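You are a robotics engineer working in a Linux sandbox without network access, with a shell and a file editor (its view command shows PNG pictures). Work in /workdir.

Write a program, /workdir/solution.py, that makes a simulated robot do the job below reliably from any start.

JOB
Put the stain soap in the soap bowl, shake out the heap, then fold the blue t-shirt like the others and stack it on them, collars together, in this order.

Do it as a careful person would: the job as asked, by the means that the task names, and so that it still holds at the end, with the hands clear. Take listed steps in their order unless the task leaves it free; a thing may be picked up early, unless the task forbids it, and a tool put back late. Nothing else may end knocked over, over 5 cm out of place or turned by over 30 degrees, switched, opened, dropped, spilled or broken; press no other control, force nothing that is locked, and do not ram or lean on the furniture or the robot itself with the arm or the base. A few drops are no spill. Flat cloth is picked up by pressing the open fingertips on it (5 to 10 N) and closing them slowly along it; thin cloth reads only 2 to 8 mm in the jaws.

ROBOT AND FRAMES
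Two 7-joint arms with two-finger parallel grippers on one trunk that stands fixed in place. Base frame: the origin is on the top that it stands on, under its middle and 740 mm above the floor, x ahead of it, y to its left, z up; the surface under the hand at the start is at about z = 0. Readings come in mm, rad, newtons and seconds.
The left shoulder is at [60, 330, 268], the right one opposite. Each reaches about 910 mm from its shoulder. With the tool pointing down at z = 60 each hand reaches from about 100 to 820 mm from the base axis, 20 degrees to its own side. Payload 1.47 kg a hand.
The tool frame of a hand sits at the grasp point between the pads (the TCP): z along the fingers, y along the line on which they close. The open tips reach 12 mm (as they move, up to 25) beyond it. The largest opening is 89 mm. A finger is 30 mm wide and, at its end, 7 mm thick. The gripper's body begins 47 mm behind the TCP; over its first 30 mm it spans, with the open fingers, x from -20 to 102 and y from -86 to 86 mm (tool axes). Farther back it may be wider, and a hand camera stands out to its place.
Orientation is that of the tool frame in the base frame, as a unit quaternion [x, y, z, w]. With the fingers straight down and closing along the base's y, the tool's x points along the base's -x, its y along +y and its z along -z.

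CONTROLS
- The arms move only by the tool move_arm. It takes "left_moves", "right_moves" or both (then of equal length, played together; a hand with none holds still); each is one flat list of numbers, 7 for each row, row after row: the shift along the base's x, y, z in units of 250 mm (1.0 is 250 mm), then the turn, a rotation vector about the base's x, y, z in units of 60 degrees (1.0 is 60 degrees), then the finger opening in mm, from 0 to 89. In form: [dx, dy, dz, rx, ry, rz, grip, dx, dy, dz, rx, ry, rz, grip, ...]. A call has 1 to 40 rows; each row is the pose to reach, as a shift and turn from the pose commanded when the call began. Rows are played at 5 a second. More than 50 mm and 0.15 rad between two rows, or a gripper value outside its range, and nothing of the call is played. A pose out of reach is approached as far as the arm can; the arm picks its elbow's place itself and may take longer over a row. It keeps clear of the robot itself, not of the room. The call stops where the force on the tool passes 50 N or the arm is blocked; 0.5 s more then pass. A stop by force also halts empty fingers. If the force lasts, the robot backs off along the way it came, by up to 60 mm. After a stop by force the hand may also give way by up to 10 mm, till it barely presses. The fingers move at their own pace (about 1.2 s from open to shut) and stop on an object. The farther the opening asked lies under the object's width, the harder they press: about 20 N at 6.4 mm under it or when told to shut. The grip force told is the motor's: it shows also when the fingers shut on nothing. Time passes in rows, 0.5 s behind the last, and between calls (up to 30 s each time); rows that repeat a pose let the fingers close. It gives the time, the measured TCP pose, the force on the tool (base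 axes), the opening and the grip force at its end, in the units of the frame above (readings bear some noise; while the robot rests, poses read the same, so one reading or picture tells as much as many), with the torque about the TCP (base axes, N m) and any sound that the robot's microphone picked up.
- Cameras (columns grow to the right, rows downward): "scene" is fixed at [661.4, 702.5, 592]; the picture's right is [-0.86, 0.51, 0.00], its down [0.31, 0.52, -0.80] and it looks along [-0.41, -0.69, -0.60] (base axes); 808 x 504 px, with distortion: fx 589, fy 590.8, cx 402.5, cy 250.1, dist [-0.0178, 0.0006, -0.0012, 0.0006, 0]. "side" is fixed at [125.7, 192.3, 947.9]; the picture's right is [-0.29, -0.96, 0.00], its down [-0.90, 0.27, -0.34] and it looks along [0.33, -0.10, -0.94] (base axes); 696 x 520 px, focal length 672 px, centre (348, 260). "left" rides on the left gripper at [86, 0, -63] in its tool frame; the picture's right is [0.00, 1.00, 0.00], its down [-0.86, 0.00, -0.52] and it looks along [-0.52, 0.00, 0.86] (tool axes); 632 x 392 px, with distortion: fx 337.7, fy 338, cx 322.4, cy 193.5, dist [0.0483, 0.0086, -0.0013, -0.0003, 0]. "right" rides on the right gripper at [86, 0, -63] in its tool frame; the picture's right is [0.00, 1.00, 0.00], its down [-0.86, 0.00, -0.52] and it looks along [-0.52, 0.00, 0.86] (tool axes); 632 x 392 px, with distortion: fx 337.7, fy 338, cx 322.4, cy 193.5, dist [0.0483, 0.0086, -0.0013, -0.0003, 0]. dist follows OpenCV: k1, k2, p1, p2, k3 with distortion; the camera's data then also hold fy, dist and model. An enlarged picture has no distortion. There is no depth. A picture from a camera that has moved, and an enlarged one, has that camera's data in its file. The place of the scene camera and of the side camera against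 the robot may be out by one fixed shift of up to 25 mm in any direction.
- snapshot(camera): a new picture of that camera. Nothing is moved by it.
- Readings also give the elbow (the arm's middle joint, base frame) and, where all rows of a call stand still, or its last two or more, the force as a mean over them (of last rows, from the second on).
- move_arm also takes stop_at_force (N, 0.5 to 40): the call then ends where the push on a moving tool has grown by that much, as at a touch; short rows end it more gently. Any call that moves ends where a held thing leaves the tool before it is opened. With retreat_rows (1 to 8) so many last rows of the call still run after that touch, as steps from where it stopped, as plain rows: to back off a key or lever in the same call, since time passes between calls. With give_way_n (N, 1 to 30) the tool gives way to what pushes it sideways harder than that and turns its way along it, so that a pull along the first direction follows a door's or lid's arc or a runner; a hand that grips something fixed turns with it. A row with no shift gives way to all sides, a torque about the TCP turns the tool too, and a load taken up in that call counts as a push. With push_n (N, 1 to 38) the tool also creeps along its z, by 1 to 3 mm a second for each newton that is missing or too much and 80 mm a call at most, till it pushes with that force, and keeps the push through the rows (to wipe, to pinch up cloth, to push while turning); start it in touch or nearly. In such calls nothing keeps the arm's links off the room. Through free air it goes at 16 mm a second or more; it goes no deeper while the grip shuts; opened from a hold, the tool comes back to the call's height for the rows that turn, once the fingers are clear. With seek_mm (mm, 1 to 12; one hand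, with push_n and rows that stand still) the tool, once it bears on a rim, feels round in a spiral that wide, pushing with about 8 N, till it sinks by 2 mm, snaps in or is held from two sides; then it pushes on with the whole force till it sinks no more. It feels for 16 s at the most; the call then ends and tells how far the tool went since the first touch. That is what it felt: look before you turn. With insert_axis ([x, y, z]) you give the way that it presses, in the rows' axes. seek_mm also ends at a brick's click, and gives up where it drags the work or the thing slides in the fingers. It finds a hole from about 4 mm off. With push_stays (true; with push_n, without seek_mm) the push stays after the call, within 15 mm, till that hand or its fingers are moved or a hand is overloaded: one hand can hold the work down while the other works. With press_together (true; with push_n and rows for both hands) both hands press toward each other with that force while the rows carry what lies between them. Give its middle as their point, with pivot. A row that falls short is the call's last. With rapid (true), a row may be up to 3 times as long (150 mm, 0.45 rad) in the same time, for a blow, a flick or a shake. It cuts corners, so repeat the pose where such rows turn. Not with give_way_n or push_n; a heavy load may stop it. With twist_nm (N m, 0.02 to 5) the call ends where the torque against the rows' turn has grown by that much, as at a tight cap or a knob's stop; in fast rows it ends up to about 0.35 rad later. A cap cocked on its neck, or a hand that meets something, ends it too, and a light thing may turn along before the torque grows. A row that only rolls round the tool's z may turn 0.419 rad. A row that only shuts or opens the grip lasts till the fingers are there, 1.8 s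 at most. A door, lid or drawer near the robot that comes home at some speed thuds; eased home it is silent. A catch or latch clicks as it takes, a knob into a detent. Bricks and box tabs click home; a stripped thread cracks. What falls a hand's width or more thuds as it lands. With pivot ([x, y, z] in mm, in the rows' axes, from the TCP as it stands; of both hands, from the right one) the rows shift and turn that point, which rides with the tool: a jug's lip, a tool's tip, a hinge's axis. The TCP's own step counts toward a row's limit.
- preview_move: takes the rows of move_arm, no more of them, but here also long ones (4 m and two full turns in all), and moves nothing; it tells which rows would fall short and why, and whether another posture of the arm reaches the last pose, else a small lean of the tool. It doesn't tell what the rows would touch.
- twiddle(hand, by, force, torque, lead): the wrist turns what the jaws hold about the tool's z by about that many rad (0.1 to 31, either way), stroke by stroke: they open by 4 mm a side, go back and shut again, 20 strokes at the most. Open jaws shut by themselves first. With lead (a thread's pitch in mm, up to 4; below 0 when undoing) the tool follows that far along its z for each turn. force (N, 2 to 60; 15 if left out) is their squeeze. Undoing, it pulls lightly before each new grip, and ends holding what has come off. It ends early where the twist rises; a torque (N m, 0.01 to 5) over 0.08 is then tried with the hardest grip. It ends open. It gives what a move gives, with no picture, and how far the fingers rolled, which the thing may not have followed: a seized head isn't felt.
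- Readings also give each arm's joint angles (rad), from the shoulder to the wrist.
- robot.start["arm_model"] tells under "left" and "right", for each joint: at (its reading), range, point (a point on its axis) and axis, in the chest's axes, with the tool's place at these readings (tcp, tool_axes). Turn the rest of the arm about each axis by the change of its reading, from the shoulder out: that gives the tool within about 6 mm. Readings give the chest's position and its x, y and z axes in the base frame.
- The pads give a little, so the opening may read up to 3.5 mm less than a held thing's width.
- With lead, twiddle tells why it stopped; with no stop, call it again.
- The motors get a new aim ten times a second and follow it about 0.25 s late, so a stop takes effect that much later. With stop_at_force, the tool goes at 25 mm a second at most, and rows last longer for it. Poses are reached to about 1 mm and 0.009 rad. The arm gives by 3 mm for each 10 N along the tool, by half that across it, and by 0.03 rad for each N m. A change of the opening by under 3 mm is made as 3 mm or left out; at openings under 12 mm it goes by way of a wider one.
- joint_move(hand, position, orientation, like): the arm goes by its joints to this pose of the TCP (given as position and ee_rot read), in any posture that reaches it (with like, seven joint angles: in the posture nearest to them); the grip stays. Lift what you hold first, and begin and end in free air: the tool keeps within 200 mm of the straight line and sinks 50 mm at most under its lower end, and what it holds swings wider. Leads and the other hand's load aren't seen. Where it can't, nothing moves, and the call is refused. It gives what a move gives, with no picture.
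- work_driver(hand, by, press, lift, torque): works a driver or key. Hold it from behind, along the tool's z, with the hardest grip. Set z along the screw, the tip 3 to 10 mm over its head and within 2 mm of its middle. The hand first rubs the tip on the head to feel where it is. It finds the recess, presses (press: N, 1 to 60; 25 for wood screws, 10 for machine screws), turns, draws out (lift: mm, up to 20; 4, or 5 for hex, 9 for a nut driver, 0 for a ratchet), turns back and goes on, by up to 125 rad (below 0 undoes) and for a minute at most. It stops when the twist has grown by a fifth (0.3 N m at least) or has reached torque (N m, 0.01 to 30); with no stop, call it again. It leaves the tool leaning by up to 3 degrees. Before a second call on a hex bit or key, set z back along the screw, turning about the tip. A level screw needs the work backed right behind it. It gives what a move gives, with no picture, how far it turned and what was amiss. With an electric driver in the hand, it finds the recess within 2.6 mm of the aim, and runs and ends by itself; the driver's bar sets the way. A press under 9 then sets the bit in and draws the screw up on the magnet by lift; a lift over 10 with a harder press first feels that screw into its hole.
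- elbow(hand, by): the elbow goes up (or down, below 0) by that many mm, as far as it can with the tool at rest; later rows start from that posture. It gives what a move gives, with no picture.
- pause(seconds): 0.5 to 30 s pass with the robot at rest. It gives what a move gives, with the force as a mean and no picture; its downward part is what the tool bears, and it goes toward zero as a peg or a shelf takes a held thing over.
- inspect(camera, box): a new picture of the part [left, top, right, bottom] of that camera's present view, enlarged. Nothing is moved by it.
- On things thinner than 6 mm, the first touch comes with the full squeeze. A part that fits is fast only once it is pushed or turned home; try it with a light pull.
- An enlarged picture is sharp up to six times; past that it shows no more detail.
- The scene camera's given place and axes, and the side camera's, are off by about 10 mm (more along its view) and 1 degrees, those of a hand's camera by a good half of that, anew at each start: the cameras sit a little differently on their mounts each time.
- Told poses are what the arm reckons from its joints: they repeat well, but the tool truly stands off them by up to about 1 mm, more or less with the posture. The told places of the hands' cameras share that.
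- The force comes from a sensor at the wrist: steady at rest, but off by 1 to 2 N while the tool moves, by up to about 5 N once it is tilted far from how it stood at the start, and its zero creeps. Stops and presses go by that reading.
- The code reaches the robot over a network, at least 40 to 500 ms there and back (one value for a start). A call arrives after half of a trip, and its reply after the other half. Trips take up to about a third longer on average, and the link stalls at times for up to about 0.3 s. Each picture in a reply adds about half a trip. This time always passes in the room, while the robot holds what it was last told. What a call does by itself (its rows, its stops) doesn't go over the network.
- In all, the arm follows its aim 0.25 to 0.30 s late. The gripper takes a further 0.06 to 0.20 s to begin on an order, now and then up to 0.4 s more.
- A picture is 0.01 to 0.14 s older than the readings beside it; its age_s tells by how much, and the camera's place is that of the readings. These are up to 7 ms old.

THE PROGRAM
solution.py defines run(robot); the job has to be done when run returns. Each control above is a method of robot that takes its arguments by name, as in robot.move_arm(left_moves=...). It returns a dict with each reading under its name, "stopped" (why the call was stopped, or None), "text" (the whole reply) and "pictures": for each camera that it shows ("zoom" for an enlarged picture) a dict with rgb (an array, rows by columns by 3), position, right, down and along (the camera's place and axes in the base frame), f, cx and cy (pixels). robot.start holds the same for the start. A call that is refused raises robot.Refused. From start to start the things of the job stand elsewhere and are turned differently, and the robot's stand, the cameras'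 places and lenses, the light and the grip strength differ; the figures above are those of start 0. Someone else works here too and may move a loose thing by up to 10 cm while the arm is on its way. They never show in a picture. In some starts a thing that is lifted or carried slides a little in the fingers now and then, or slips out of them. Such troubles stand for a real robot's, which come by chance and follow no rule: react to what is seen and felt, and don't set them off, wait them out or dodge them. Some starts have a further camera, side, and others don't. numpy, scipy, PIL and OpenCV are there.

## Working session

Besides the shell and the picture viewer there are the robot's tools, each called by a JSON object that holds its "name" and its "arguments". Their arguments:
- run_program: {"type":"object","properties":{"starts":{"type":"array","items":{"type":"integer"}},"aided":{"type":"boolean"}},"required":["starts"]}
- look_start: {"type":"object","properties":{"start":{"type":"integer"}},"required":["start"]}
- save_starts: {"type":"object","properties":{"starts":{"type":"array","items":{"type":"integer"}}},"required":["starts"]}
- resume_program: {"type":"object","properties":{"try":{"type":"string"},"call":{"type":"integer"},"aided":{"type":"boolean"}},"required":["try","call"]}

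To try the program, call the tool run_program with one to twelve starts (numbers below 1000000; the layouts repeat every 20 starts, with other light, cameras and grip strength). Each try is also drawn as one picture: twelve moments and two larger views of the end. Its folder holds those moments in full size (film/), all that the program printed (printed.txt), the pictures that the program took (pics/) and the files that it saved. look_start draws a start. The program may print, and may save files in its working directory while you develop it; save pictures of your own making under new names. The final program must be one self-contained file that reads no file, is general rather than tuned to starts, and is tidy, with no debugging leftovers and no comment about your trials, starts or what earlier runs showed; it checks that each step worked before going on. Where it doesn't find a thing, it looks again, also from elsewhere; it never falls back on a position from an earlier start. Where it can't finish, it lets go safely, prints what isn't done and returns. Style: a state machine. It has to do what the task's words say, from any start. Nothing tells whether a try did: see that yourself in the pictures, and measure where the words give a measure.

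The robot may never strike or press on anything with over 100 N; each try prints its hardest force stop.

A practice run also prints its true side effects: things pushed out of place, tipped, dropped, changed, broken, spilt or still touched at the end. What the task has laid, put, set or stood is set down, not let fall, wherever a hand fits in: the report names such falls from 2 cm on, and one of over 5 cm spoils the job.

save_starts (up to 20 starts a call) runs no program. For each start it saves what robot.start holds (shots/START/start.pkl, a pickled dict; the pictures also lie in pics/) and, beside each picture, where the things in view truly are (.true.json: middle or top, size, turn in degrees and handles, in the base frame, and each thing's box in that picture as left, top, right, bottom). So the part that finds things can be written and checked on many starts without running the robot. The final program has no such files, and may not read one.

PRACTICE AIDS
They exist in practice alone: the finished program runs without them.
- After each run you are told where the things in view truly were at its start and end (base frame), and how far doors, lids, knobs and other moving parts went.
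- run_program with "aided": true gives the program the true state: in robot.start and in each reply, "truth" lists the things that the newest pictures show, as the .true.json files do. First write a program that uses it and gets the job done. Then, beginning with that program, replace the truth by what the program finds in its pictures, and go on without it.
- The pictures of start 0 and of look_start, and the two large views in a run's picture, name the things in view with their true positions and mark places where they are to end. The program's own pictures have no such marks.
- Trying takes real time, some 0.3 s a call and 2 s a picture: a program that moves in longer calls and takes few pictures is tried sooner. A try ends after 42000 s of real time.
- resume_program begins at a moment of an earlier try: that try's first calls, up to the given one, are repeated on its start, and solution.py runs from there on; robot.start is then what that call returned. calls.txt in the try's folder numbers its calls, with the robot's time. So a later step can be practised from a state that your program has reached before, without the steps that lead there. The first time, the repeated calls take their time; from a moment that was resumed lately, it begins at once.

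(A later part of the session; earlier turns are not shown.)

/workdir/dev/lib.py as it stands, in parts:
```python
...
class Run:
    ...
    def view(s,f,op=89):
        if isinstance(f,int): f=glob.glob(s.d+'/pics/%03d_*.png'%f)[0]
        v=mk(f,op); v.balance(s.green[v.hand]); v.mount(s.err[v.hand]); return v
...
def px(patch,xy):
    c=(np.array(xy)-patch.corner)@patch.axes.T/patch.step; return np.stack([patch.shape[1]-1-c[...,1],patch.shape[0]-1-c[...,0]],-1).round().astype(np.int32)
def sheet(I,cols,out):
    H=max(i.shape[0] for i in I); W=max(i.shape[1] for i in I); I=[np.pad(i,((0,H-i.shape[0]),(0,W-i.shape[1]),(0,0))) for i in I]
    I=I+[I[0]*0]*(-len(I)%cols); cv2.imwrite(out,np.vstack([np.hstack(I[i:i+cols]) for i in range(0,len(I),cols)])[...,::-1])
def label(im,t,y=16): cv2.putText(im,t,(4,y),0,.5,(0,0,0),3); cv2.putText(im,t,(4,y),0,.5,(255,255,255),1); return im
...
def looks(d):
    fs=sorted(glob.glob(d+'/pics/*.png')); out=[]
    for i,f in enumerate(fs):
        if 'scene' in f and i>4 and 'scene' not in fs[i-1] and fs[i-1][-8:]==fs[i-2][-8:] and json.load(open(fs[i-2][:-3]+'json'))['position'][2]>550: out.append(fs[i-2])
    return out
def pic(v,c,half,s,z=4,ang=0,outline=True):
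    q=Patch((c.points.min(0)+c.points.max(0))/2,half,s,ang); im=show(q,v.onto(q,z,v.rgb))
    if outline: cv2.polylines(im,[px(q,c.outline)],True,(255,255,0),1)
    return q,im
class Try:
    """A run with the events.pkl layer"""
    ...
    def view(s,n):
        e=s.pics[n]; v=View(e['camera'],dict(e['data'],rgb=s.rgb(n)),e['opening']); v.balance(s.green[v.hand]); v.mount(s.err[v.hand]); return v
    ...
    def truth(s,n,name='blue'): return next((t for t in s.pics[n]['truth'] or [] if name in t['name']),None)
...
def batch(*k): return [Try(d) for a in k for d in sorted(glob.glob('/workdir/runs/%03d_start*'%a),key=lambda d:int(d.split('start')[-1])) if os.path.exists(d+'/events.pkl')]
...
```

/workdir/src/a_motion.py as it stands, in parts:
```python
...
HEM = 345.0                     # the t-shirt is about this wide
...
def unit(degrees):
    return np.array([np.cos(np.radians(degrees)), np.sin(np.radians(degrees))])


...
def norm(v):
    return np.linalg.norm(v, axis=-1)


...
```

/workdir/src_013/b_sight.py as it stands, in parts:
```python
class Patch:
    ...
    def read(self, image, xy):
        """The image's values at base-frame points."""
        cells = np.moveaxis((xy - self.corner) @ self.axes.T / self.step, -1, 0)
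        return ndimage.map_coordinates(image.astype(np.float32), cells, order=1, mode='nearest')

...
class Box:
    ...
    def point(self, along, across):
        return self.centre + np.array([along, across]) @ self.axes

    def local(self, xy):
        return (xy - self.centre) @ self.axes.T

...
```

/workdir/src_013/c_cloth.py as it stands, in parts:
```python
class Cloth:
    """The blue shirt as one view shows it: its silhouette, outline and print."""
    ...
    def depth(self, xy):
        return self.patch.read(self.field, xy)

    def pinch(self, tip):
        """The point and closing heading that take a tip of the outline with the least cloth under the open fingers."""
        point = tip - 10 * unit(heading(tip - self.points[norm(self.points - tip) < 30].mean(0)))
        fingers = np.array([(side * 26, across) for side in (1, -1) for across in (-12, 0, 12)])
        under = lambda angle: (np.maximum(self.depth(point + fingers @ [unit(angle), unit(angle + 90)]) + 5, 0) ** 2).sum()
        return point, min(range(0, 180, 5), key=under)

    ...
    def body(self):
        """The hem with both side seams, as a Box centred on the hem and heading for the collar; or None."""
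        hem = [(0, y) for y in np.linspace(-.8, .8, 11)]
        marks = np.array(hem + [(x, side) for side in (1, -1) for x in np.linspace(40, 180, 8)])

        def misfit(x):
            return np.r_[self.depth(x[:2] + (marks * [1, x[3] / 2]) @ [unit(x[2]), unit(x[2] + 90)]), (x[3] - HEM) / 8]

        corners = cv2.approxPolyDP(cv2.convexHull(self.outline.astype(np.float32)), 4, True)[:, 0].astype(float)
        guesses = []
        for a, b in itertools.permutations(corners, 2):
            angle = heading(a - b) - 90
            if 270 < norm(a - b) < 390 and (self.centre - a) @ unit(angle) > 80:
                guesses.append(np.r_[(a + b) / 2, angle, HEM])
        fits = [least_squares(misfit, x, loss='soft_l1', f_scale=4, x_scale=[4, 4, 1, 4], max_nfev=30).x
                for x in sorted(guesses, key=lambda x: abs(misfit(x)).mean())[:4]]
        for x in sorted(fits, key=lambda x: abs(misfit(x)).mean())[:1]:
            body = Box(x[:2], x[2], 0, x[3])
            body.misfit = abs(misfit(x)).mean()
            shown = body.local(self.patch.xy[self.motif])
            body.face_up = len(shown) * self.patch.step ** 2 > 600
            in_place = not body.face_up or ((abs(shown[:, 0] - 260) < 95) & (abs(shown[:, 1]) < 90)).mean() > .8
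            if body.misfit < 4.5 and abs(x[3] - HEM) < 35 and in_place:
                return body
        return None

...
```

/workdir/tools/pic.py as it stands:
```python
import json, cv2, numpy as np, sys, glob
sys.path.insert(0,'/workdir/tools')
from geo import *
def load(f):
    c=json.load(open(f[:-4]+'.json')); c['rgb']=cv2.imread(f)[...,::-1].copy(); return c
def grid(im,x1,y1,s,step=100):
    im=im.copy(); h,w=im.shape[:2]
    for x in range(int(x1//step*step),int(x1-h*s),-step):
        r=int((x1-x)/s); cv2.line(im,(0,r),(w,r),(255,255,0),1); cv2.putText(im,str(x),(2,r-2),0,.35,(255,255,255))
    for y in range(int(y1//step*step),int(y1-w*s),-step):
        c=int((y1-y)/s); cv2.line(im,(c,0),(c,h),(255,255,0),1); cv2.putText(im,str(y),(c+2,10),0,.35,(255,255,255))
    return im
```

```bash
cd /workdir && cat src/dev_log.py src/dev_resume.py src/v011.py tools/build.sh tools/xbuild.sh tools/fake3.py dev/t_sol.py dev/lib.py
```

```text
# ---- development only
import os, time, traceback, json, pickle
START = int(os.getcwd().split('start')[-1].split('_')[0]) if '_start' in os.getcwd() else int(os.environ.get('START', 0))
LOG = open('log.txt', 'a') if '_start' in os.getcwd() else None
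T0 = time.time(); EV = []; CAP = 6000
def log(*a): print(*a, file=LOG, flush=True)
def r0(v): return np.round(np.array(v, float)).astype(int).tolist()
def event(kind, **kw):
    EV.append(dict(kind=kind, **kw))
    if LOG: pickle.dump(EV, open('events.pkl', 'wb'))
def box(b): return b and [round(float(v), 1) for v in (*b.centre, b.angle, b.length, b.width)]
class Spy:
    def __init__(s, robot):
        s.r = robot; s.start = s.last = robot.start; s.Refused = robot.Refused; s.n = 0; s.truth = {}; s.note(robot.start); s.state = s.tag = ''
    def note(s, L):
        for t in L.get('truth') or []: s.truth[t['name']] = t
    def __getattr__(s, name):
        def call(**kw):
            t = time.time(); s.n += 1
            try: L = getattr(s.r, name)(**kw)
            except s.Refused as e: log(' ', s.n, name, 'REFUSED', e); raise
            s.note(L); head = '  %d %s t %.1f real %.0f' % (s.n, name, L.get('time_s', 0), time.time() - t)
            if name in ('snapshot', 'inspect'):
                b = [x for x in L.get('truth') or [] if 'blue' in x['name']]; cam = kw['camera']; p = L['pictures'][cam]
                if LOG:
                    cv2.imwrite('v%03d.png' % s.n, np.ascontiguousarray(p['rgb'][..., ::-1]))
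                    log(head, cam, s.tag, {k: (b[0].get(k) if k in ('lies_open', 'top_z') else r0(b[0].get(k, 0))) for k in ('own_corners', 'neck', 'lies_open', 'top_z')} if b else '')
                event('pic', n=s.n, camera=cam, state=s.state, tag=s.tag, opening=s.last.get(cam + '_opening'), data={k: v for k, v in p.items() if k != 'rgb'}, truth=L.get('truth'))
            else:
                s.last = L; hs = [h for h in HANDS if h + '_moves' in kw or kw.get('hand') == h] or HANDS
                n = len(kw.get(hs[0] + '_moves', [])) // 7
                odd = [l for l in L['text'].split('\n') if any(w in l for w in ('reach', 'meet', 'short', 'sound', 'thud'))]
                if LOG: log(head, n or '', {k: v for k, v in kw.items() if k in ('push_n', 'stop_at_force', 'rapid')} or '', *['%s %s %s %s' % (h[0].upper(), r0(L[h + '_position']), L[h + '_opening'], L[h + '_force']) for h in hs], L['stopped'] or '', odd or '', '| q', *[np.round(L[h + '_joint angles'], 1).tolist() for h in hs])
            return L
        return call
    def thing(s, name): return [t for k, t in s.truth.items() if name in k][0]
    def extra(s, tag, *cameras):
        s.tag = tag
        for c in cameras: s.snapshot(camera=c)
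        s.tag = ''
def hook(obj, name, before=None, after=None):
    f = getattr(obj, name)
    def g(*a, **k):
        if before: before(*a, **k)
        r = f(*a, **k)
        if after: after(r, *a, **k)
        return r
    g.__name__ = name; setattr(obj, name, g)
STATES = 'survey put_soap check_soap size_up shake_out lay_flat fold_side fold_half stack check_stack'.split()
def instrument(J, R):
    def enter(name):
        def f():
            R.state = name; log('STATE', name, 'n', R.n, 't', R.last.get('time_s'), 'real %.0f' % (time.time() - T0), time.strftime('%H:%M:%S'))
            if time.time() - T0 > CAP and name != 'check_stack': raise TimeoutError
        return f
    for name in STATES: hook(J, name, enter(name))
    def surveyed(r):
        e = J.eyes; event('calib', green=e.green, errors=e.errors, table=box(e.table), bowl=J.bowl, pile=box(J.pile), soap=box(J.soap))
        log('found bowl', J.bowl, 'soap', box(J.soap), 'pile', box(J.pile), 'table', box(e.table))
    hook(J, 'survey', after=surveyed)
    hook(J, 'choose_spots', after=lambda r: (log('spot', box(J.spot), box(J.rough_spot)), event('spot', box=box(J.spot), rough=box(J.rough_spot))))
    hook(J, 'look', after=lambda c, *a, **k: event('look', n=R.n, state=R.state, frame=box(J.frame), z=a[0] if a else 4))
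    hook(J, 'let_go', lambda: log('let_go'))
    def taking(plan, styles):
        log('take cost %.1f' % plan.cost, {h: (r0(o.path[1][0]), r0(heading(o.path[1][1].apply([1, 0, 0]))), r0(np.degrees(np.arccos(min(1, -o.path[1][1].apply([0, 0, 1])[2])))), '->', r0(o.path[-3][0]), getattr(o, 'edge', '')) for h, o in plan.options.items()})
        event('take', n=R.n, state=R.state, paths={h: [(p[0], p[1].as_quat()) for p in o.path] for h, o in plan.options.items()}, styles=[vars(s).copy() for s in styles], cost=plan.cost)
    hook(J.hands, 'take', taking)
    hook(J.hands, 'release', lambda ends: event('release', n=R.n, ends={h: [(p[0], p[1].as_quat()) for p in path] for h, path in ends.items()}))
def run(robot):
    R = Spy(robot); J = Job(R); instrument(J, R); vary(J, R)
    try: J.run()
    except TimeoutError: log('CAP'); print('cap')
    except Exception: log(traceback.format_exc()); print('crash')
    log('END', R.last.get('time_s'), 'real %.0f' % (time.time() - T0))
def resumed(robot, d):
    """A Job with the calibration of an earlier try"""
    R = Spy(robot); n = int(d.split('start')[-1])
    R.start = R.last = {**pickle.load(open('/workdir/shots/%d/start.pkl' % (n % 20), 'rb')), **robot.start}
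    J = Job(R); E = pickle.load(open('/workdir/runs/%s/events.pkl' % d, 'rb')); c = [e for e in E if e['kind'] == 'calib'][-1]; EV.append(c)
    B = lambda b: Box(b[:2], *b[2:]); s = [e for e in E if e['kind'] == 'spot'][-1]
    J.eyes.green, J.eyes.errors, J.eyes.table, J.bowl, J.pile, J.soap_done = c['green'], c['errors'], B(c['table']), c['bowl'], B(c['pile']), True
    J.spot, J.rough_spot = B(s['box']), B(s['rough']); J.frame = J.spot; J.shirt_at = J.spot.point(200, 0); instrument(J, R)
    return J, R
def stepwise(J, R, stops):
    """Splits carry_out for pictures"""
    def carry_out(plan):
        H = J.hands; log('ways', {h: getattr(o, 'way', None) for h, o in plan.options.items()})
        H.take(plan, [o.style for o in plan.options.values()]); R.extra('pinch', *plan.hands); first = 2
        for k in stops:
            J.rig.move(plan.part(first, k + 1), step=35); first = k + 1; R.extra('at%d' % k, 'scene', *plan.hands)
        J.rig.move(plan.part(first, -2), step=35); R.extra('held', *plan.hands); H.release(plan.part(-3))
    J.hands.carry_out = carry_out
def run(robot):
    try: experiment(robot)
    except Exception: log(traceback.format_exc()); print('crash')
    log('END real %.0f' % (time.time() - T0))
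HV = [dict(), dict(follow=0), dict(bite=32), dict(slant=90)]
FV = [({}, {}), (dict(bite=30, loss=10), dict(bite=30, loss=25)), (dict(slant=90, loss=3), dict(slant=90, loss=20)), (dict(trail=40), dict(trail=40)), (dict(follow=0), dict(follow=0))]
AV = [dict(), dict(slant=0, loss=20), dict(slant=90, loss=5), dict(bite=32, loss=10), dict(slant=0, bite=32, loss=14), dict(slant=0, trail=40, loss=20)]
#        hem flap half tow-height tow-bite
V = {62: (0, 0, 0, 110, 65), 72: (2, 1, 3, 70, 65), 60: (1, 2, 1, 70, 65), 61: (3, 3, 2, 150, 65), 76: (0, 4, 4, 110, 50), 78: (2, 0, 5, 150, 50),
     63: (1, 0, 0, 70, 50), 69: (3, 1, 1, 110, 65), 64: (0, 2, 2, 150, 65), 67: (2, 3, 3, 70, 65), 75: (0, 1, 4, 110, 50), 73: (3, 2, 5, 110, 65)}
def vary(J, R):
    global TOW_HEIGHT, CAP
    h, f, a, TOW_HEIGHT, TOW.bite = V.get(START, V[62]); CAP = 7500
    vars(HEM_LAY).update(HV[h]); vars(FLAP_HEM).update(FV[f][0]); vars(FLAP_SLEEVE).update(FV[f][1]); vars(HALF).update(AV[a])
    log('variant', HV[h], FV[f], AV[a], TOW_HEIGHT, TOW.bite)
    hook(J.hands, 'release', lambda ends: R.extra('held', 'scene', *ends) if LOG else None)
    def last(r):
        R.tag = 'end'; J.eyes.above(J.pile.centre, 330); R.tag = ''
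    hook(J, 'check_stack', after=last)
#!/bin/sh
# build.sh [variant]: joins the sources; with a variant, the development layer too
cd /workdir/src; cat a_motion.py b_sight.py c_cloth.py d_hands.py e_job.py > ../solution.py
[ -n "$1" ] && cat dev_log.py $1.py >> ../solution.py
wc -l ../solution.py
#!/bin/sh
cd /workdir/src; cat a_motion.py b_sight.py c_cloth.py d_hands.py e_job.py dev_log.py dev_resume.py $1.py > ../solution.py; python -m py_compile ../solution.py && wc -l ../solution.py
"""Kinematics + flat rendered world with a scripted shirt, for catching code errors. exec after dev/lib.py"""
import sys; sys.path.insert(0,'/workdir/tools')
from fake import Fake
exec(open('/workdir/dev/t_spot.py').read().split("if __name__")[0].split('\n',1)[1])
class Fake3(Fake):
    def __init__(s,n,truth=True):
        super().__init__(n); T,s.bowl,s.pile,s.table=layout(n%20); rng=np.random.default_rng(n); s.rng=rng
        so=T.get('stain soap'); s.soap=Box(so['centre'][:2],so['yaw'],70,45) if so else Box((500,-100),20,70,45)
        b=T['blue painting t-shirt']; s.F=Box(b['centre'][:2],heading(np.array(b['neck'][:2])-b['centre'][:2]),0,0)
        s.P=Patch((450,0),(800,1000),2.); t=ndimage.gaussian_filter(rng.normal(size=s.P.shape),3); t2=ndimage.gaussian_filter(rng.normal(size=s.P.shape),8)
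        s.tex=(1+.04*t/t.std()+.04*t2/t2.std())[...,None].astype(np.float32)
        s.set_poly([(118,-9),(100,-20),(96,-45),(70,-60),(65,-92),(22,-100),(-40,-85),(-90,-45),(-129,8),(-85,50),(-8,78),(60,70)],s.F); s.stage='heap'; s.motif=np.zeros(len(s.pts),bool)
        s.pinch=None; s.has_soap=None; s.cam=s.start['pictures']; s.st.pop('pictures'); s.start['pictures']=s.cam
    def set_poly(s,poly,F):
        g=np.stack(np.meshgrid(np.arange(-140,520,1.3),np.arange(-290,290,1.3)),-1).reshape(-1,2)
        m=cv2.fillPoly(np.zeros((800,700),np.uint8),[(np.array(poly)+[200,350])[:,::-1].astype(np.int32)],1); c=(g+[200,350]).astype(int); s.mat=g[m[c[:,0],c[:,1]]>0]; s.pts=F.centre+s.mat@F.axes
    def tip(s,h):
        p,R=s.C[h].fk(s.q[h])[:2]; return p+24*R[:,2]
    def rep(s):
        r=super().rep(); r['stopped']=None; return r
    def move_arm(s,**kw):
        H=[h for h in HANDS if h+'_moves' in kw]; before={h:s.tip(h) for h in HANDS}
        if 'stop_at_force' in kw and s.pinch and len(H)==2:
            for h in H: kw[h+'_moves']=kw[h+'_moves'][:7]
        r=super().move_arm(**kw); g={h:kw[h+'_moves'][-1] for h in H}
        if 'push_n' in kw and max(g.values())==0: s.pinch={h:s.tip(h)[:2] for h in H}; s.top=0
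        elif s.pinch:
            s.top=max(s.top,*[s.tip(h)[2] for h in H])
            if max(g.values())>5: s.drop({h:before[h][:2] for h in s.pinch}); s.pinch=None
        for h in H:
            if g[h]==10 and norm(s.tip(h)[:2]-s.soap.centre)<15 and s.tip(h)[2]<30: s.has_soap=h
            if s.has_soap==h:
                s.soap=Box(s.tip(h)[:2],s.soap.angle,70,45)
                if g[h]>45: s.has_soap=None
                else: s.st[h+'_opening']=44.
            if s.pinch and h in s.pinch: s.st[h+'_opening']=3.
        return s.rep()
    def drop(s,E):
        S=s.pinch; half=[(0,176),(250,176),(280,210),(365,266),(450,170),(490,60),(470,0)]; full=half+[(x,-y) for x,y in half[::-1]]
        if s.top>400:
            mid=(E['left']+E['right'])/2; a=heading(E['left']-E['right'])-90+s.rng.normal()*2
            if s.stage!='up':
                s.set_poly([(0,172),(230,175),(350,240),(360,190),(330,0),(360,-190),(350,-240),(230,-175),(0,-172)],Box(mid+350*unit(a),a+180+s.rng.normal()*6,0,0)); s.stage='up'
                s.motif=(abs(s.mat[:,0]-270)<45)&(abs(s.mat[:,1])<55)
            else:
                s.set_poly(full,Box(mid-10*unit(a),a,0,0)); s.stage='flat'; s.motif=np.zeros(len(s.pts),bool); s.layer=np.zeros(len(s.pts))
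        elif s.stage=='packet':
            h=list(S)[0]; c=s.pts.mean(0); B=Box.around(s.pts); a=min([B.angle+k*90 for k in range(4)],key=lambda a:abs(wrap(a-heading(S[h]-c))))
            g=min([s.pile.angle+k*90 for k in range(4)],key=lambda a:abs(wrap(a-heading(E[h]-s.pile.centre))))+s.rng.normal()*3
            s.pts=E[h]+(16+s.rng.normal()*6)*unit(g)+Box(S[h],a,0,0).local(s.pts)@Box((0,0),g,0,0).axes
        else:
            M=[(S[h]+E[h])/2+(E[h]-S[h])/norm(E[h]-S[h])*10 for h in S]; w=sum(S[h]-E[h] for h in S); w=w/norm(w); long=abs(w@(s.pts[s.mat[:,0]>400].mean(0)-s.pts[s.mat[:,0]<50].mean(0)))>300
            if len(M)==2: n=unit(heading(M[0]-M[1])+90); w=n*np.sign(n@w)
            d=(s.pts-M[0])@w; s.pts=s.pts-2*np.maximum(d,0)[:,None]*w
            if long: s.stage='packet'; s.motif=(d>0)&(abs(s.mat[:,0]-280)<45)&(abs(s.mat[:,1])<55)
        print('   fake:',s.stage)
    def snapshot(s,camera):
        if camera=='scene': return {'pictures':{'scene':s.cam['scene']},'text':''}
        p,R=s.C[camera].fk(s.q[camera])[:2]; pic=dict(s.cam[camera]); A=np.array([[0,1,0],[-.8547,0,-.519],[-.519,0,.8547]])@R.T
        pic.update(position=p+R@[86,0,-63],right=A[0],down=A[1],along=A[2]); u=np.stack(np.meshgrid(np.arange(632.),np.arange(392.)),-1).reshape(-1,1,2)
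        if not hasattr(s,'fl'): s.fl={}
        if camera not in s.fl: s.fl[camera]=cv2.undistortPoints(u,np.array([[pic['f'],0,pic['cx']],[0,pic['fy'],pic['cy']],[0,0,1]]),np.array(pic['dist']))[:,0]
        ray=(np.c_[s.fl[camera],np.ones(len(u))]@A).reshape(392,632,3); ray[...,2]=np.minimum(ray[...,2],-1e-3)
        on=lambda z: pic['position'][:2]+ray[...,:2]*((z-pic['position'][2])/ray[...,2:])
        im=np.zeros((392,632,3),np.float32)+[110,92,80]; xy=on(0); im[s.table.outside(xy)<-10]=[105,128,96]; im*=s.P.read(s.tex[...,0],xy)[...,None]
        def cloth(sel,z):
            m=np.zeros(s.P.shape,np.uint8); c=((s.pts[sel]-s.P.corner)/2).round().astype(int); m[c[:,0],c[:,1]]=1; return s.P.read(m,on(z))>.5
        im[norm(on(35)-s.bowl)<63]=[200,195,190]; im[s.soap.outside(on(12))<0]=[215,190,110]
        xy=on(35); im[s.pile.outside(xy)<0]=[165,70,62]; im[(norm(xy-s.pile.point(100,0))<55)&(s.pile.outside(xy)<0)]=[205,195,185]
        z=51 if s.pile.outside(s.pts.mean(0))<0 else 4; im[cloth(slice(None),z)]=[62,108,150]; im[cloth(s.motif,z)]=[205,195,185]
        pic['rgb']=np.clip(im+s.rng.normal(size=im.shape)*1.5,0,255).astype(np.uint8); s.lastpic=pic['rgb']
        return {'pictures':{camera:pic},'text':''}
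import os,sys; os.chdir('/workdir'); n=int(sys.argv[1]); os.environ['START']=str(n)
exec(open('/workdir/dev/lib.py').read()); exec(open('/workdir/tools/fake3.py').read())
G={'__name__':'solution'}; exec(compile(open('solution.py').read(),'solution.py','exec'),G); R=Fake3(n); G['run'](R)
B=Box.around(R.pts); print('FAKE END',n,r0(R.pile.local(B.centre)),r0([B.length,B.width]))
import sys,time,json,glob,os,re,pickle; sys.path.insert(0,'/workdir/tools')
from pic import load
for _f in ('a_motion','b_sight','c_cloth','d_hands','e_job'):
    if os.path.exists(f'/workdir/src/{_f}.py'): exec(compile(open(f'/workdir/src/{_f}.py').read(),_f+'.py','exec'))
def r0(v,k=0): return np.round(np.array(v,float),k).tolist() if k else np.round(np.array(v,float)).astype(int).tolist()
def handpics(d): return [f for f in sorted(glob.glob(d+'/pics/*.png')) if 'left' in f or 'right' in f]
def mk(f,op=89): return View('left' if 'left' in f else 'right',load(f),op)
class Run:
    def __init__(s,d,sl=slice(2,10)):
        s.d=d; s.V=[mk(f) for f in handpics(d)[sl]]
        s.green={h:np.median(np.concatenate([v.table_tones() for v in s.V if v.hand==h]),0) for h in HANDS}
        for v in s.V: v.balance(s.green[v.hand])
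        c=d+'/mount.pkl'
        if not os.path.exists(c): pickle.dump(mount_errors(s.V),open(c,'wb'))
        s.err=pickle.load(open(c,'rb'))
        for v in s.V: v.mount(s.err[v.hand])
        s.table=find_table(s.V)
    def view(s,f,op=89):
        if isinstance(f,int): f=glob.glob(s.d+'/pics/%03d_*.png'%f)[0]
        v=mk(f,op); v.balance(s.green[v.hand]); v.mount(s.err[v.hand]); return v
def show(patch,img): return np.ascontiguousarray(img[::-1,::-1])
def px(patch,xy):
    c=(np.array(xy)-patch.corner)@patch.axes.T/patch.step; return np.stack([patch.shape[1]-1-c[...,1],patch.shape[0]-1-c[...,0]],-1).round().astype(np.int32)
def sheet(I,cols,out):
    H=max(i.shape[0] for i in I); W=max(i.shape[1] for i in I); I=[np.pad(i,((0,H-i.shape[0]),(0,W-i.shape[1]),(0,0))) for i in I]
    I=I+[I[0]*0]*(-len(I)%cols); cv2.imwrite(out,np.vstack([np.hstack(I[i:i+cols]) for i in range(0,len(I),cols)])[...,::-1])
def label(im,t,y=16): cv2.putText(im,t,(4,y),0,.5,(0,0,0),3); cv2.putText(im,t,(4,y),0,.5,(255,255,255),1); return im
def drawbox(im,patch,b,col=(255,255,0)): cv2.polylines(im,[px(patch,[b.point(a*b.length/2,c*b.width/2) for a,c in((1,1),(1,-1),(-1,-1),(-1,1))])],True,col,1)
def looks(d):
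    fs=sorted(glob.glob(d+'/pics/*.png')); out=[]
    for i,f in enumerate(fs):
        if 'scene' in f and i>4 and 'scene' not in fs[i-1] and fs[i-1][-8:]==fs[i-2][-8:] and json.load(open(fs[i-2][:-3]+'json'))['position'][2]>550: out.append(fs[i-2])
    return out
def pic(v,c,half,s,z=4,ang=0,outline=True):
    q=Patch((c.points.min(0)+c.points.max(0))/2,half,s,ang); im=show(q,v.onto(q,z,v.rgb))
    if outline: cv2.polylines(im,[px(q,c.outline)],True,(255,255,0),1)
    return q,im
class Try:
    """A run with the events.pkl layer"""
    def __init__(s,d):
        if not os.path.isdir(d): d=sorted(glob.glob('/workdir/runs/*_start%s'%d))[-1]
        s.d=d; s.name=d.split('start')[-1]; s.E=pickle.load(open(d+'/events.pkl','rb')); c=[e for e in s.E if e['kind']=='calib'][-1]
        s.green,s.err,s.table,s.bowl,s.pile=c['green'],c['errors'],B_(c['table']),c['bowl'],B_(c['pile'])
        s.pics={e['n']:e for e in s.E if e['kind']=='pic'}; s.looks=[e for e in s.E if e['kind']=='look']; s.takes=[e for e in s.E if e['kind']=='take']
    def rgb(s,n): return cv2.imread(s.d+'/v%03d.png'%n)[...,::-1].copy()
    def view(s,n):
        e=s.pics[n]; v=View(e['camera'],dict(e['data'],rgb=s.rgb(n)),e['opening']); v.balance(s.green[v.hand]); v.mount(s.err[v.hand]); return v
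    def tagged(s,t): return [n for n,e in s.pics.items() if e['tag']==t]
    def truth(s,n,name='blue'): return next((t for t in s.pics[n]['truth'] or [] if name in t['name']),None)
def B_(b): return b and Box(b[:2],*b[2:])
def batch(*k): return [Try(d) for a in k for d in sorted(glob.glob('/workdir/runs/%03d_start*'%a),key=lambda d:int(d.split('start')[-1])) if os.path.exists(d+'/events.pkl')]
class R0:
    class Refused(Exception): pass
    def __init__(s,i): s.start=pickle.load(open(f'/workdir/shots/{i}/start.pkl','rb'))
def job_of(T):
    J=Job(R0(int(T.name)%20)); J.bowl,J.pile,J.eyes.table=T.bowl,T.pile,T.table; return J
def explain(J,plan):
    paths={h:o.path for h,o in plan.options.items()}; n=len(next(iter(paths.values()))); B={}
    for h,p in paths.items():
        arm=J.rig.arms[h]; q0,st,b=arm.follow([p],[4]*(n-1)); B[h]=b[0]; print(h,'strain',r0(st,1),'own',r0(plan.options[h].cost,1),getattr(plan.options[h],'way',''))
        q=q0
        for k in range(n):
            for sh in ((1,) if k==0 else (.25,.5,.75,1)):
                P=p[0] if k==0 else between(p[k-1],p[k],sh); q,e=arm.inverse(q,tcp_of(P)[None],P[1].as_matrix()[None],6)
            print('   ',k,r0(p[k][0]),r0(q[0],2),r0(e,3),r0(arm.follow([p[:k+1]],[4]*k)[1],1))
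    if len(B)==2:
        a,b=B['left'],B['right']; d=norm(a[:,:,None,:3]-b[:,None,:,:3])-a[:,:,None,3]-b[:,None,:,3]
        print('gap',[(r0(x.min()),*map(int,np.unravel_index(x.argmin(),x.shape))) for x in d[::4]])
```

View /workdir/start0/pics/000_scene.png

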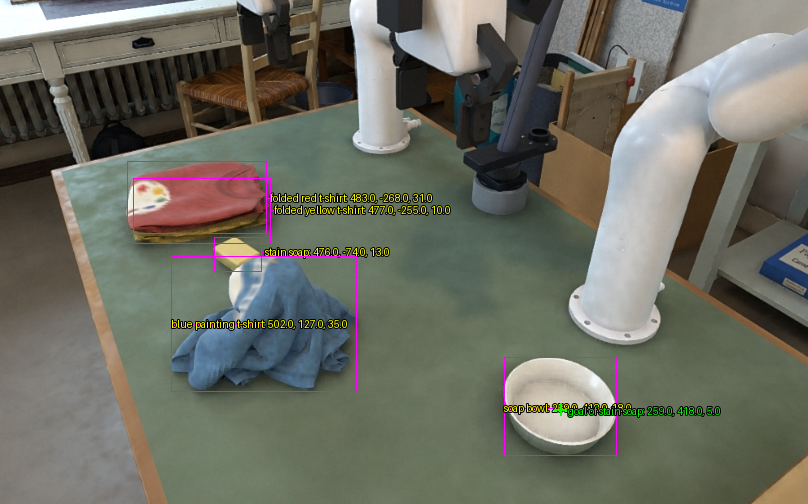

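```bash
cd /workdir && ls runs | tail -50 && cat dev/heaps.py dev/strips.py dev/packs.py && cat dev/t_carry.py
```

```text
006_start79
006_start99
007_start19
008_start23
008_start25
008_start259
008_start26
008_start27
008_start28
008_start29
008_start30
008_start31
008_start33
008_start34
008_start35
009_start40
009_start41
009_start42
009_start43
009_start44
009_start45
009_start46
009_start47
009_start48
009_start49
010_start279
010_start50
010_start51
010_start52
010_start53
010_start54
010_start55
010_start56
010_start57
010_start58
011_start60
011_start61
011_start62
011_start63
011_start64
011_start67
011_start69
011_start72
011_start73
011_start75
011_start76
011_start78
012_start63
013_start63
014_start63
exec(open('/workdir/dev/lib.py').read())
I=[]; cols=int(sys.argv[1])
for a in sys.argv[2:]:
    T=Try(a); J=[]
    for i,e in enumerate(T.looks):
        if e['state']!='size_up': continue
        v=T.view(e['n'])
        try: c=Cloth(v,T.table,e['z'])
        except Trouble: continue
        nxt=T.looks[i+1]['n'] if i+1<len(T.looks) else 1e9
        tk=[t for t in T.takes if e['n']<=t['n']<nxt]
        if J and not tk and J[-1][1] is None: continue
        half=190 if i==0 else 300
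        q,im=pic(v,c,half,half/143,e['z'],outline=False); t=T.truth(e['n'])
        for k,p in enumerate(t['own_corners']): cv2.circle(im,tuple(px(q,p[:2]).tolist()),4,(255,0,0) if k<2 else (255,255,0),-1)
        cv2.circle(im,tuple(px(q,t['neck'][:2]).tolist()),4,(0,255,0),-1)
        for x in tk[:1]:
            for h,p in x['paths'].items():
                d=Rot.from_quat(p[1][1]).apply([0,1,0])[:2]*22
                cv2.line(im,*[tuple(px(q,p[1][0][:2]+s*d).tolist()) for s in(1,-1)],(255,255,255) if h=='left' else (255,0,255),2)
        J.append((label(im,'%s %d %s o%.2f'%(T.name,e['n'],tk[0]['state'] if tk else '-',t['lies_open'])),tk[0] if tk else None))
    J=[j[0] for j in J][:cols]; I+=J+[J[0]*0]*(-len(J)%cols)
sheet(I,cols,'/workdir/view/a.png')
exec(open('/workdir/dev/lib.py').read())
I=[]
for a in sys.argv[1:]:
    T=Try(a); L=[e for e in T.looks if e['state']=='fold_side']
    if len(L)<2: continue
    print(T.name,[l.strip()[:110] for l in open(T.d+'/log.txt') if l.startswith('variant')])
    f=B_(L[-1]['frame']); st=np.array([25,60,120,200,280,340,400,430.])
    e0=[e for e in T.looks if e['n']<L[0]['n']][-1]
    for e in [e0]+L[:3]:
        v=T.view(e['n']); c=Cloth(v,T.table,e['z']); E=c.edges(f,st); t=T.truth(e['n'])
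        print('   L',r0(E[1]),'R',r0(E[-1]),'own',r0(f.local(np.array(t['own_corners'])[:,:2])),'neck',r0(f.local(c.neck(f))))
        q=Patch(f.point(240,0),(275,275 if e is e0 else 275),2.1,f.angle); im=show(q,v.onto(q,6,v.rgb)); drawbox(im,q,Box(f.point(245,0),f.angle,490,208)); I.append(label(im,'%s %d'%(T.name,e['n'])))
    I+=[I[0]*0]*(-len(I)%4)
sheet(I,8,'/workdir/view/a.png')
exec(open('/workdir/dev/lib.py').read())
I=[]
for a in sys.argv[1:]:
    T=Try(a); e=[e for e in T.looks if e['state']=='stack']
    if not e: continue
    e=e[0]; v=T.view(e['n']); c=Cloth(v,T.table,12); b=square_up(c.patch,c.mask,e['frame'][2])
    q=Patch(b.centre,(160,150),.7,b.angle); im=show(q,v.onto(q,12,v.rgb)); drawbox(im,q,b); t=T.truth(e['n'])
    print(a,r0([b.length,b.width]),'out',r0(b.outside(c.outline).max()),'corners',r0(b.local(np.array(t['own_corners'])[:,:2])),'neck',r0(b.local(np.array(t['neck'][:2]))),'top',t['top_z'],'size',t.get('size'))
    I.append(label(im,'%s %dx%d'%(a,b.length,b.width)))
n=[n for n,e in T.pics.items() if e['state']=='stack'][0]; v=T.view(n); q=Patch(T.pile.centre,(160,150),.7,T.pile.angle); im=show(q,v.onto(q,35,v.rgb)); drawbox(im,q,T.pile); I.append(label(im,'pile %dx%d'%(T.pile.length,T.pile.width)))
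print(T.truth(n,'red'),T.truth(n,'yellow'))
sheet(I,5,'/workdir/view/a.png')
exec(open('/workdir/dev/lib.py').read())
for T in sorted(batch(9,10),key=lambda T:int(T.name)%20):
    i=int(T.name)%20
    if str(i) not in sys.argv[1:]: continue
    J=job_of(T); P=Box((305,-20),0,236,215) if i not in(2,12) else Box((410,-90),90,236,215); t=time.time()
    J.rig.obstacles=[(T.pile.outside,41)]
    p=J.hands.plan_carry(P,{s:P.point(-118,s*74) for s in(1,-1)},T.pile)
    print(i,'%.0fs'%(time.time()-t),r0([*T.pile.centre,T.pile.angle]),'cost',r0(p.cost),'skew',p.options['left'].skew,{h[0]:(r0(o.cost),r0(o.x)) for h,o in p.options.items()},flush=True)
    if 'x' in sys.argv: explain(J,p)
```

```bash
cd /workdir && python dev/heaps.py 6 011_start60 011_start61 011_start62 011_start63 011_start64 011_start67 2>&1 | tail -3; ls runs/011_start60 | head; cp view/a.png view/b.png
```

```text
    T=Try(a); J=[]
  File "<string>", line 41, in __init__
IndexError: list index out of range
calls.txt
events.pkl
film
film.png
log.txt
pics
printed.txt
solution.py
v001.png
v002.png
```

```bash
cd /workdir && python dev/heaps.py 6 60 61 62 runs/011_start63 64 67 2>&1 | tail -3
```

```text
(no output)
```

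View /workdir/view/a.png

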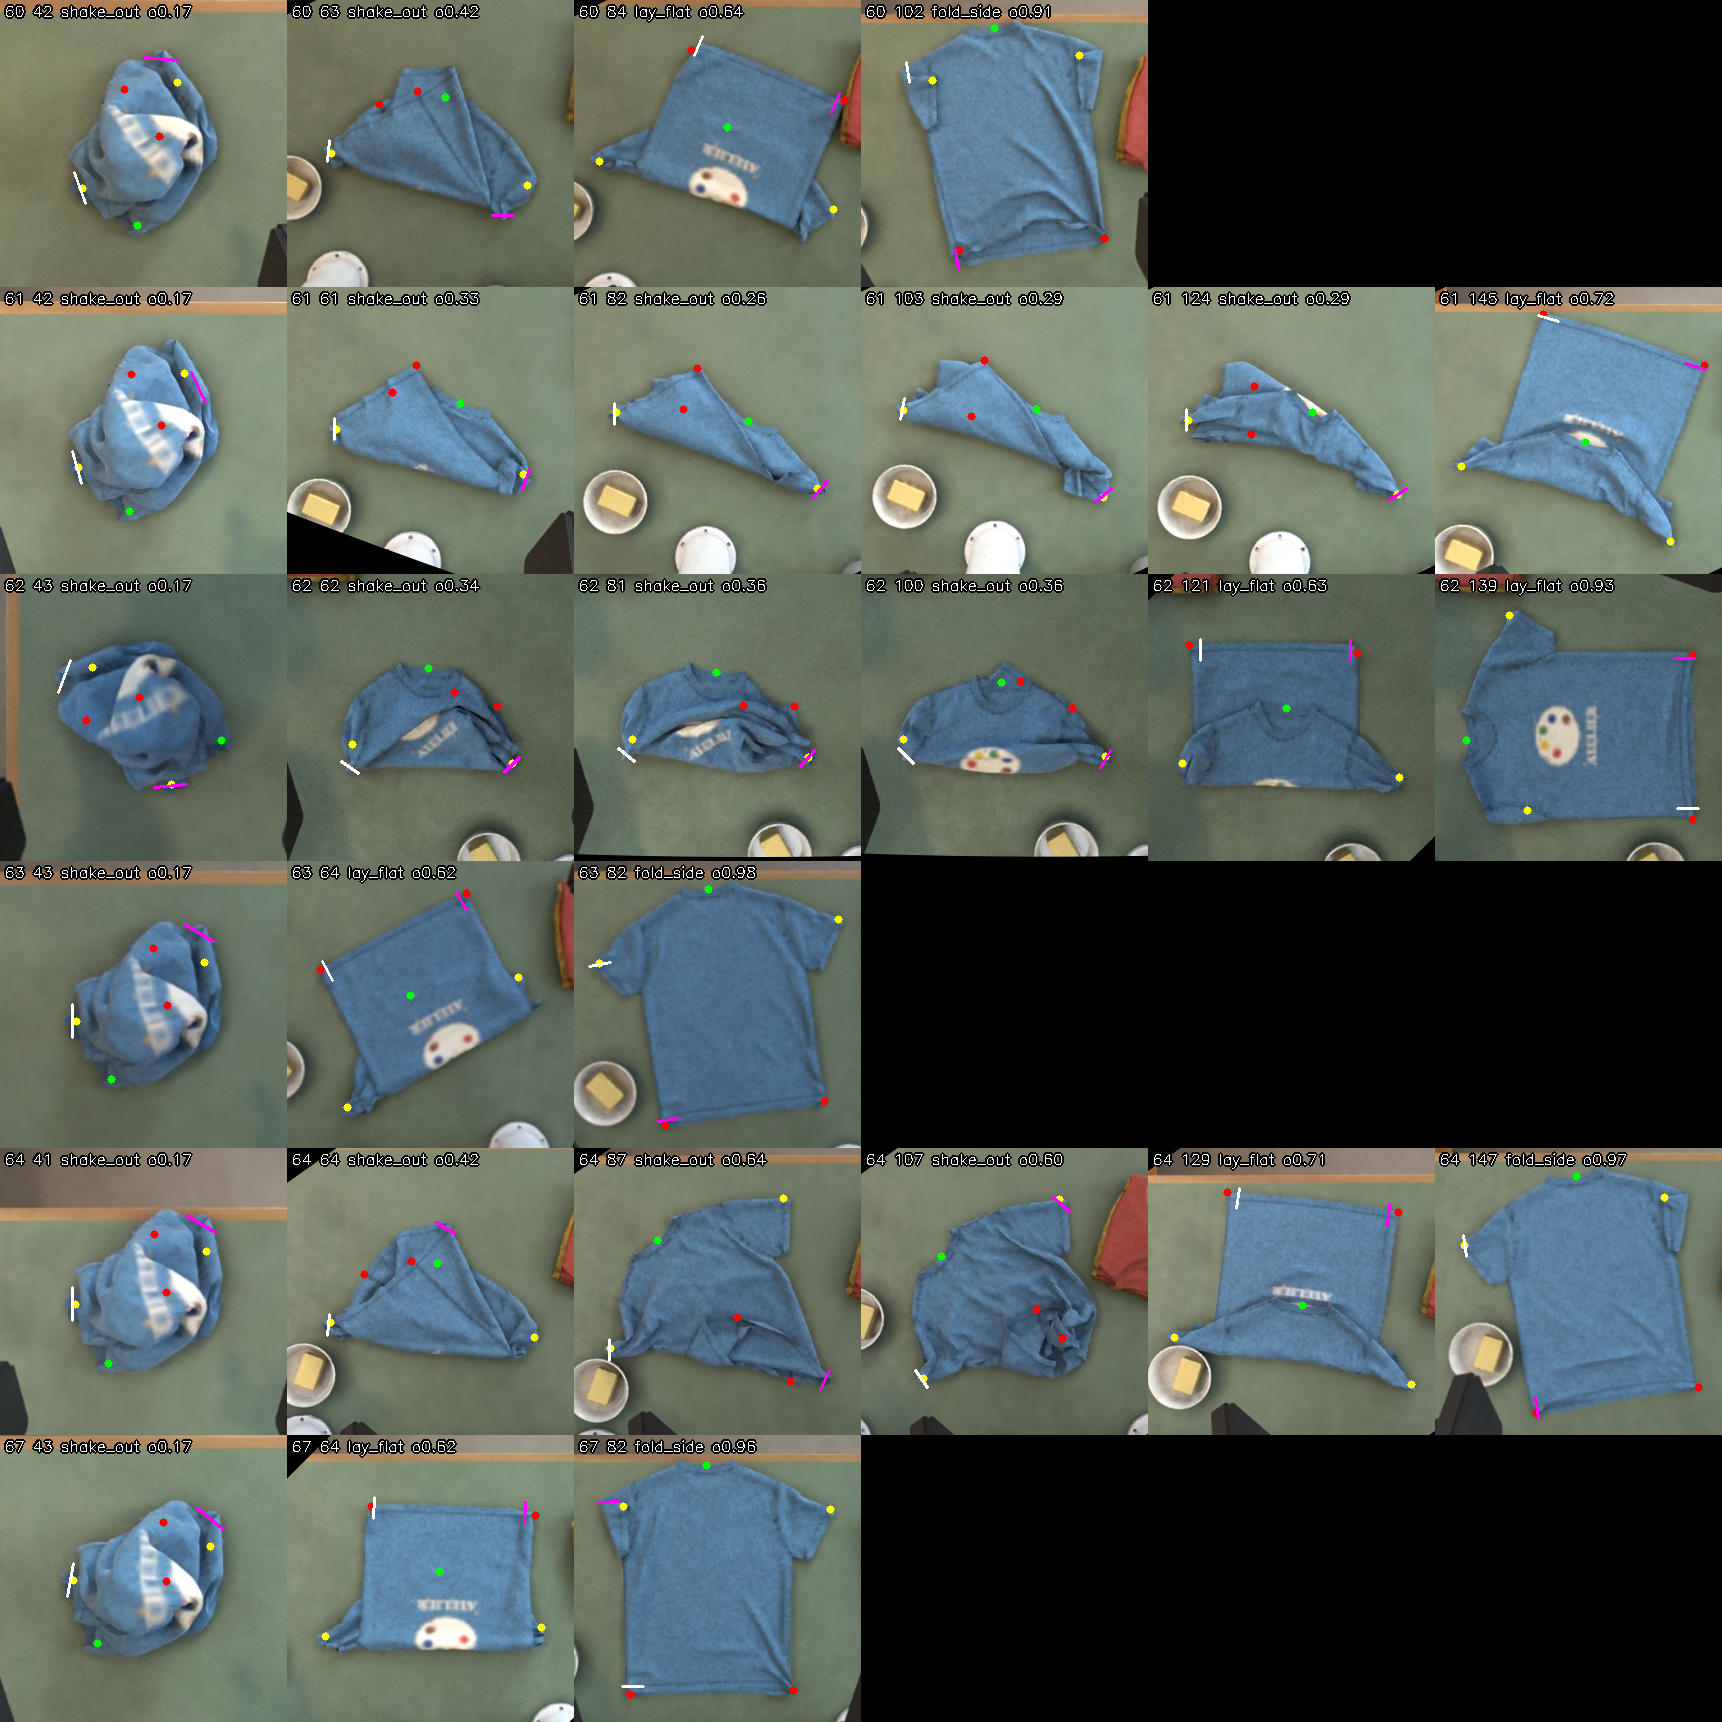

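```bash
cd /workdir && python - <<'E'
s=open('src/c_cloth.py').read()
s=s.replace("point = tip - 10 * unit(","point = tip - 4 * unit(")
s=s.replace("""            return np.r_[self.depth(x[:2] + (marks * [1, x[3] / 2]) @ [unit(x[2]), unit(x[2] + 90)]), (x[3] - HEM) / 8]
""","""            depth = self.depth(x[:2] + (marks * [1, x[3] / 2]) @ [unit(x[2]), unit(x[2] + 90)])
            return np.r_[np.where(marks[:, 0] > 110, np.minimum(depth, 6), depth), (x[3] - HEM) / 8]
""")
s=s.replace("""            body.misfit = abs(misfit(x)).mean()
            shown = body.local(self.patch.xy[self.motif])
            body.face_up = len(shown) * self.patch.step ** 2 > 600
            in_place = not body.face_up or ((abs(shown[:, 0] - 260) < 95) & (abs(shown[:, 1]) < 90)).mean() > .8
            if body.misfit < 4.5 and abs(x[3] - HEM) < 35 and in_place:
""","""            body.misfit = abs(misfit(x)).mean()
            along, across = body.local(self.patch.xy[self.motif]).T
            body.face_up = (along < 270).sum() > 300
            if body.misfit < 4.5 and abs(x[3] - HEM) < 35 and ((along < 150) | (abs(across) > 100)).sum() < 400:
""")
open('src/c_cloth.py','w').write(s)
E
cat > dev/t_body2.py <<'E'
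exec(open('/workdir/dev/lib.py').read())
n=0
for T in batch(*map(int,sys.argv[1:])):
    for e in T.looks:
        if e['state']!='size_up': continue
        t=T.truth(e['n'])
        if not t: continue
        try: c=Cloth(T.view(e['n']),T.table,e['z'])
        except Trouble: continue
        b=c.body(); C=np.array(t['own_corners'])[:,:2]; hem=norm(C[0]-C[1]); n+=1
        if b:
            P=np.array([b.point(0,s*b.width/2) for s in(1,-1)]); d=[norm(P-C[:2]).max(),norm(P-C[1::-1]).max()]
            al=b.local(c.patch.xy[c.motif])[:,0]
            print(T.name,e['n'],'BODY err %.0f'%min(d),'order',int(np.argmin(d)),'up',b.face_up,'mis %.1f w %.0f'%(b.misfit,b.width),'open',t['lies_open'],'motif',len(al),(al<270).sum(),'BAD' if min(d)>25 else '')
        elif hem>290: print(T.name,e['n'],'   none; hem %.0f'%hem,t['lies_open'])
print(n)
E
python dev/t_body2.py 9 10 11
```

```text
60 84 BODY err 35 order 0 up True mis 2.0 w 349 open 0.64 motif 8315 5170 BAD
60 102 BODY err 41 order 1 up False mis 1.3 w 338 open 0.91 motif 0 0 BAD
61 145 BODY err 9 order 0 up True mis 1.0 w 357 open 0.72 motif 1586 1586 
61 161    none; hem 300 0.27
62 121 BODY err 24 order 1 up False mis 0.8 w 350 open 0.63 motif 759 0 
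62 139 BODY err 12 order 0 up True mis 0.6 w 350 open 0.93 motif 10070 4773 
62 157 BODY err 12 order 0 up True mis 0.9 w 348 open 0.92 motif 9964 5563 
62 175 BODY err 16 order 0 up True mis 1.0 w 349 open 0.94 motif 9918 5751 
62 193 BODY err 12 order 0 up True mis 2.3 w 352 open 0.92 motif 10003 7036 
62 211 BODY err 18 order 0 up True mis 1.8 w 348 open 0.91 motif 10109 7613 
63 64 BODY err 9 order 0 up True mis 0.7 w 352 open 0.62 motif 7428 4575 
63 82 BODY err 10 order 1 up False mis 0.9 w 350 open 0.98 motif 0 0 
64 129 BODY err 8 order 0 up True mis 0.9 w 354 open 0.71 motif 1856 1856 
64 147 BODY err 13 order 1 up False mis 0.7 w 354 open 0.97 motif 0 0 
67 64 BODY err 14 order 0 up True mis 1.0 w 353 open 0.62 motif 7423 4485 
67 82 BODY err 9 order 1 up False mis 1.0 w 348 open 0.96 motif 0 0 
69 66 BODY err 15 order 0 up True mis 0.8 w 353 open 0.62 motif 7702 4976 
69 84 BODY err 38 order 1 up False mis 1.2 w 345 open 0.91 motif 0 0 BAD
72 83 BODY err 44 order 1 up False mis 1.9 w 354 open 0.63 motif 0 0 BAD
72 104 BODY err 14 order 1 up False mis 0.5 w 354 open 0.67 motif 0 0 
72 122 BODY err 17 order 0 up True mis 1.1 w 344 open 0.9 motif 10027 4203 
72 140 BODY err 38 order 1 up False mis 0.9 w 332 open 0.88 motif 0 0 BAD
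73 108 BODY err 36 order 0 up True mis 1.6 w 322 open 0.59 motif 8161 5060 BAD
73 126 BODY err 51 order 1 up False mis 3.0 w 331 open 0.81 motif 0 0 BAD
73 144 BODY err 39 order 1 up False mis 1.7 w 329 open 0.89 motif 0 0 BAD
75 88 BODY err 12 order 0 up True mis 1.3 w 337 open 0.59 motif 7856 6646 
75 106    none; hem 319 0.92
75 125 BODY err 8 order 1 up False mis 0.7 w 347 open 0.91 motif 0 0 
75 143 BODY err 12 order 1 up False mis 0.7 w 353 open 0.96 motif 0 0 
76 63 BODY err 6 order 0 up True mis 0.6 w 354 open 0.68 motif 9706 5368 
76 81 BODY err 22 order 1 up False mis 0.9 w 352 open 0.95 motif 0 0 
78 63 BODY err 20 order 0 up True mis 0.9 w 357 open 0.66 motif 6745 4197 
78 81 BODY err 12 order 1 up False mis 0.6 w 342 open 0.93 motif 0 0 
90
```

```bash
cd /workdir && cat > dev/t_body3.py <<'E'
exec(open('/workdir/dev/lib.py').read())
I=[]
for a in sys.argv[1:]:
    s,n=a.split(':'); T=Try(s); n=int(n); v=T.view(n); c=Cloth(v,T.table,4); b=c.body(); t=T.truth(n)
    q,im=pic(v,c,300,1.5,outline=False)
    for k,p in enumerate(t['own_corners']): cv2.circle(im,tuple(px(q,p[:2]).tolist()),4,(255,0,0) if k<2 else (255,255,0),-1)
    if b: cv2.polylines(im,[px(q,[b.point(x,y*b.width/2) for x,y in((180,1),(0,1),(0,-1),(180,-1))])],False,(255,255,255),1)
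    I.append(label(im,a))
sheet(I,4,'/workdir/view/a.png')
E
python dev/t_body3.py 60:84 60:102 69:84 72:83 72:140 73:108 73:126 73:144 61:161 75:106 76:81 62:211; python - <<'E'
exec(open('/workdir/dev/lib.py').read())
for T in batch(9,10)[:3]+batch(10)[:2]: print(T.name,[e['state'] for e in T.looks], T.pics[T.looks[0]['n']]['truth'] is not None)
E
```

```text
40 ['size_up'] True
41 ['size_up'] True
42 ['size_up'] True
50 ['size_up'] True
51 ['size_up'] True
```

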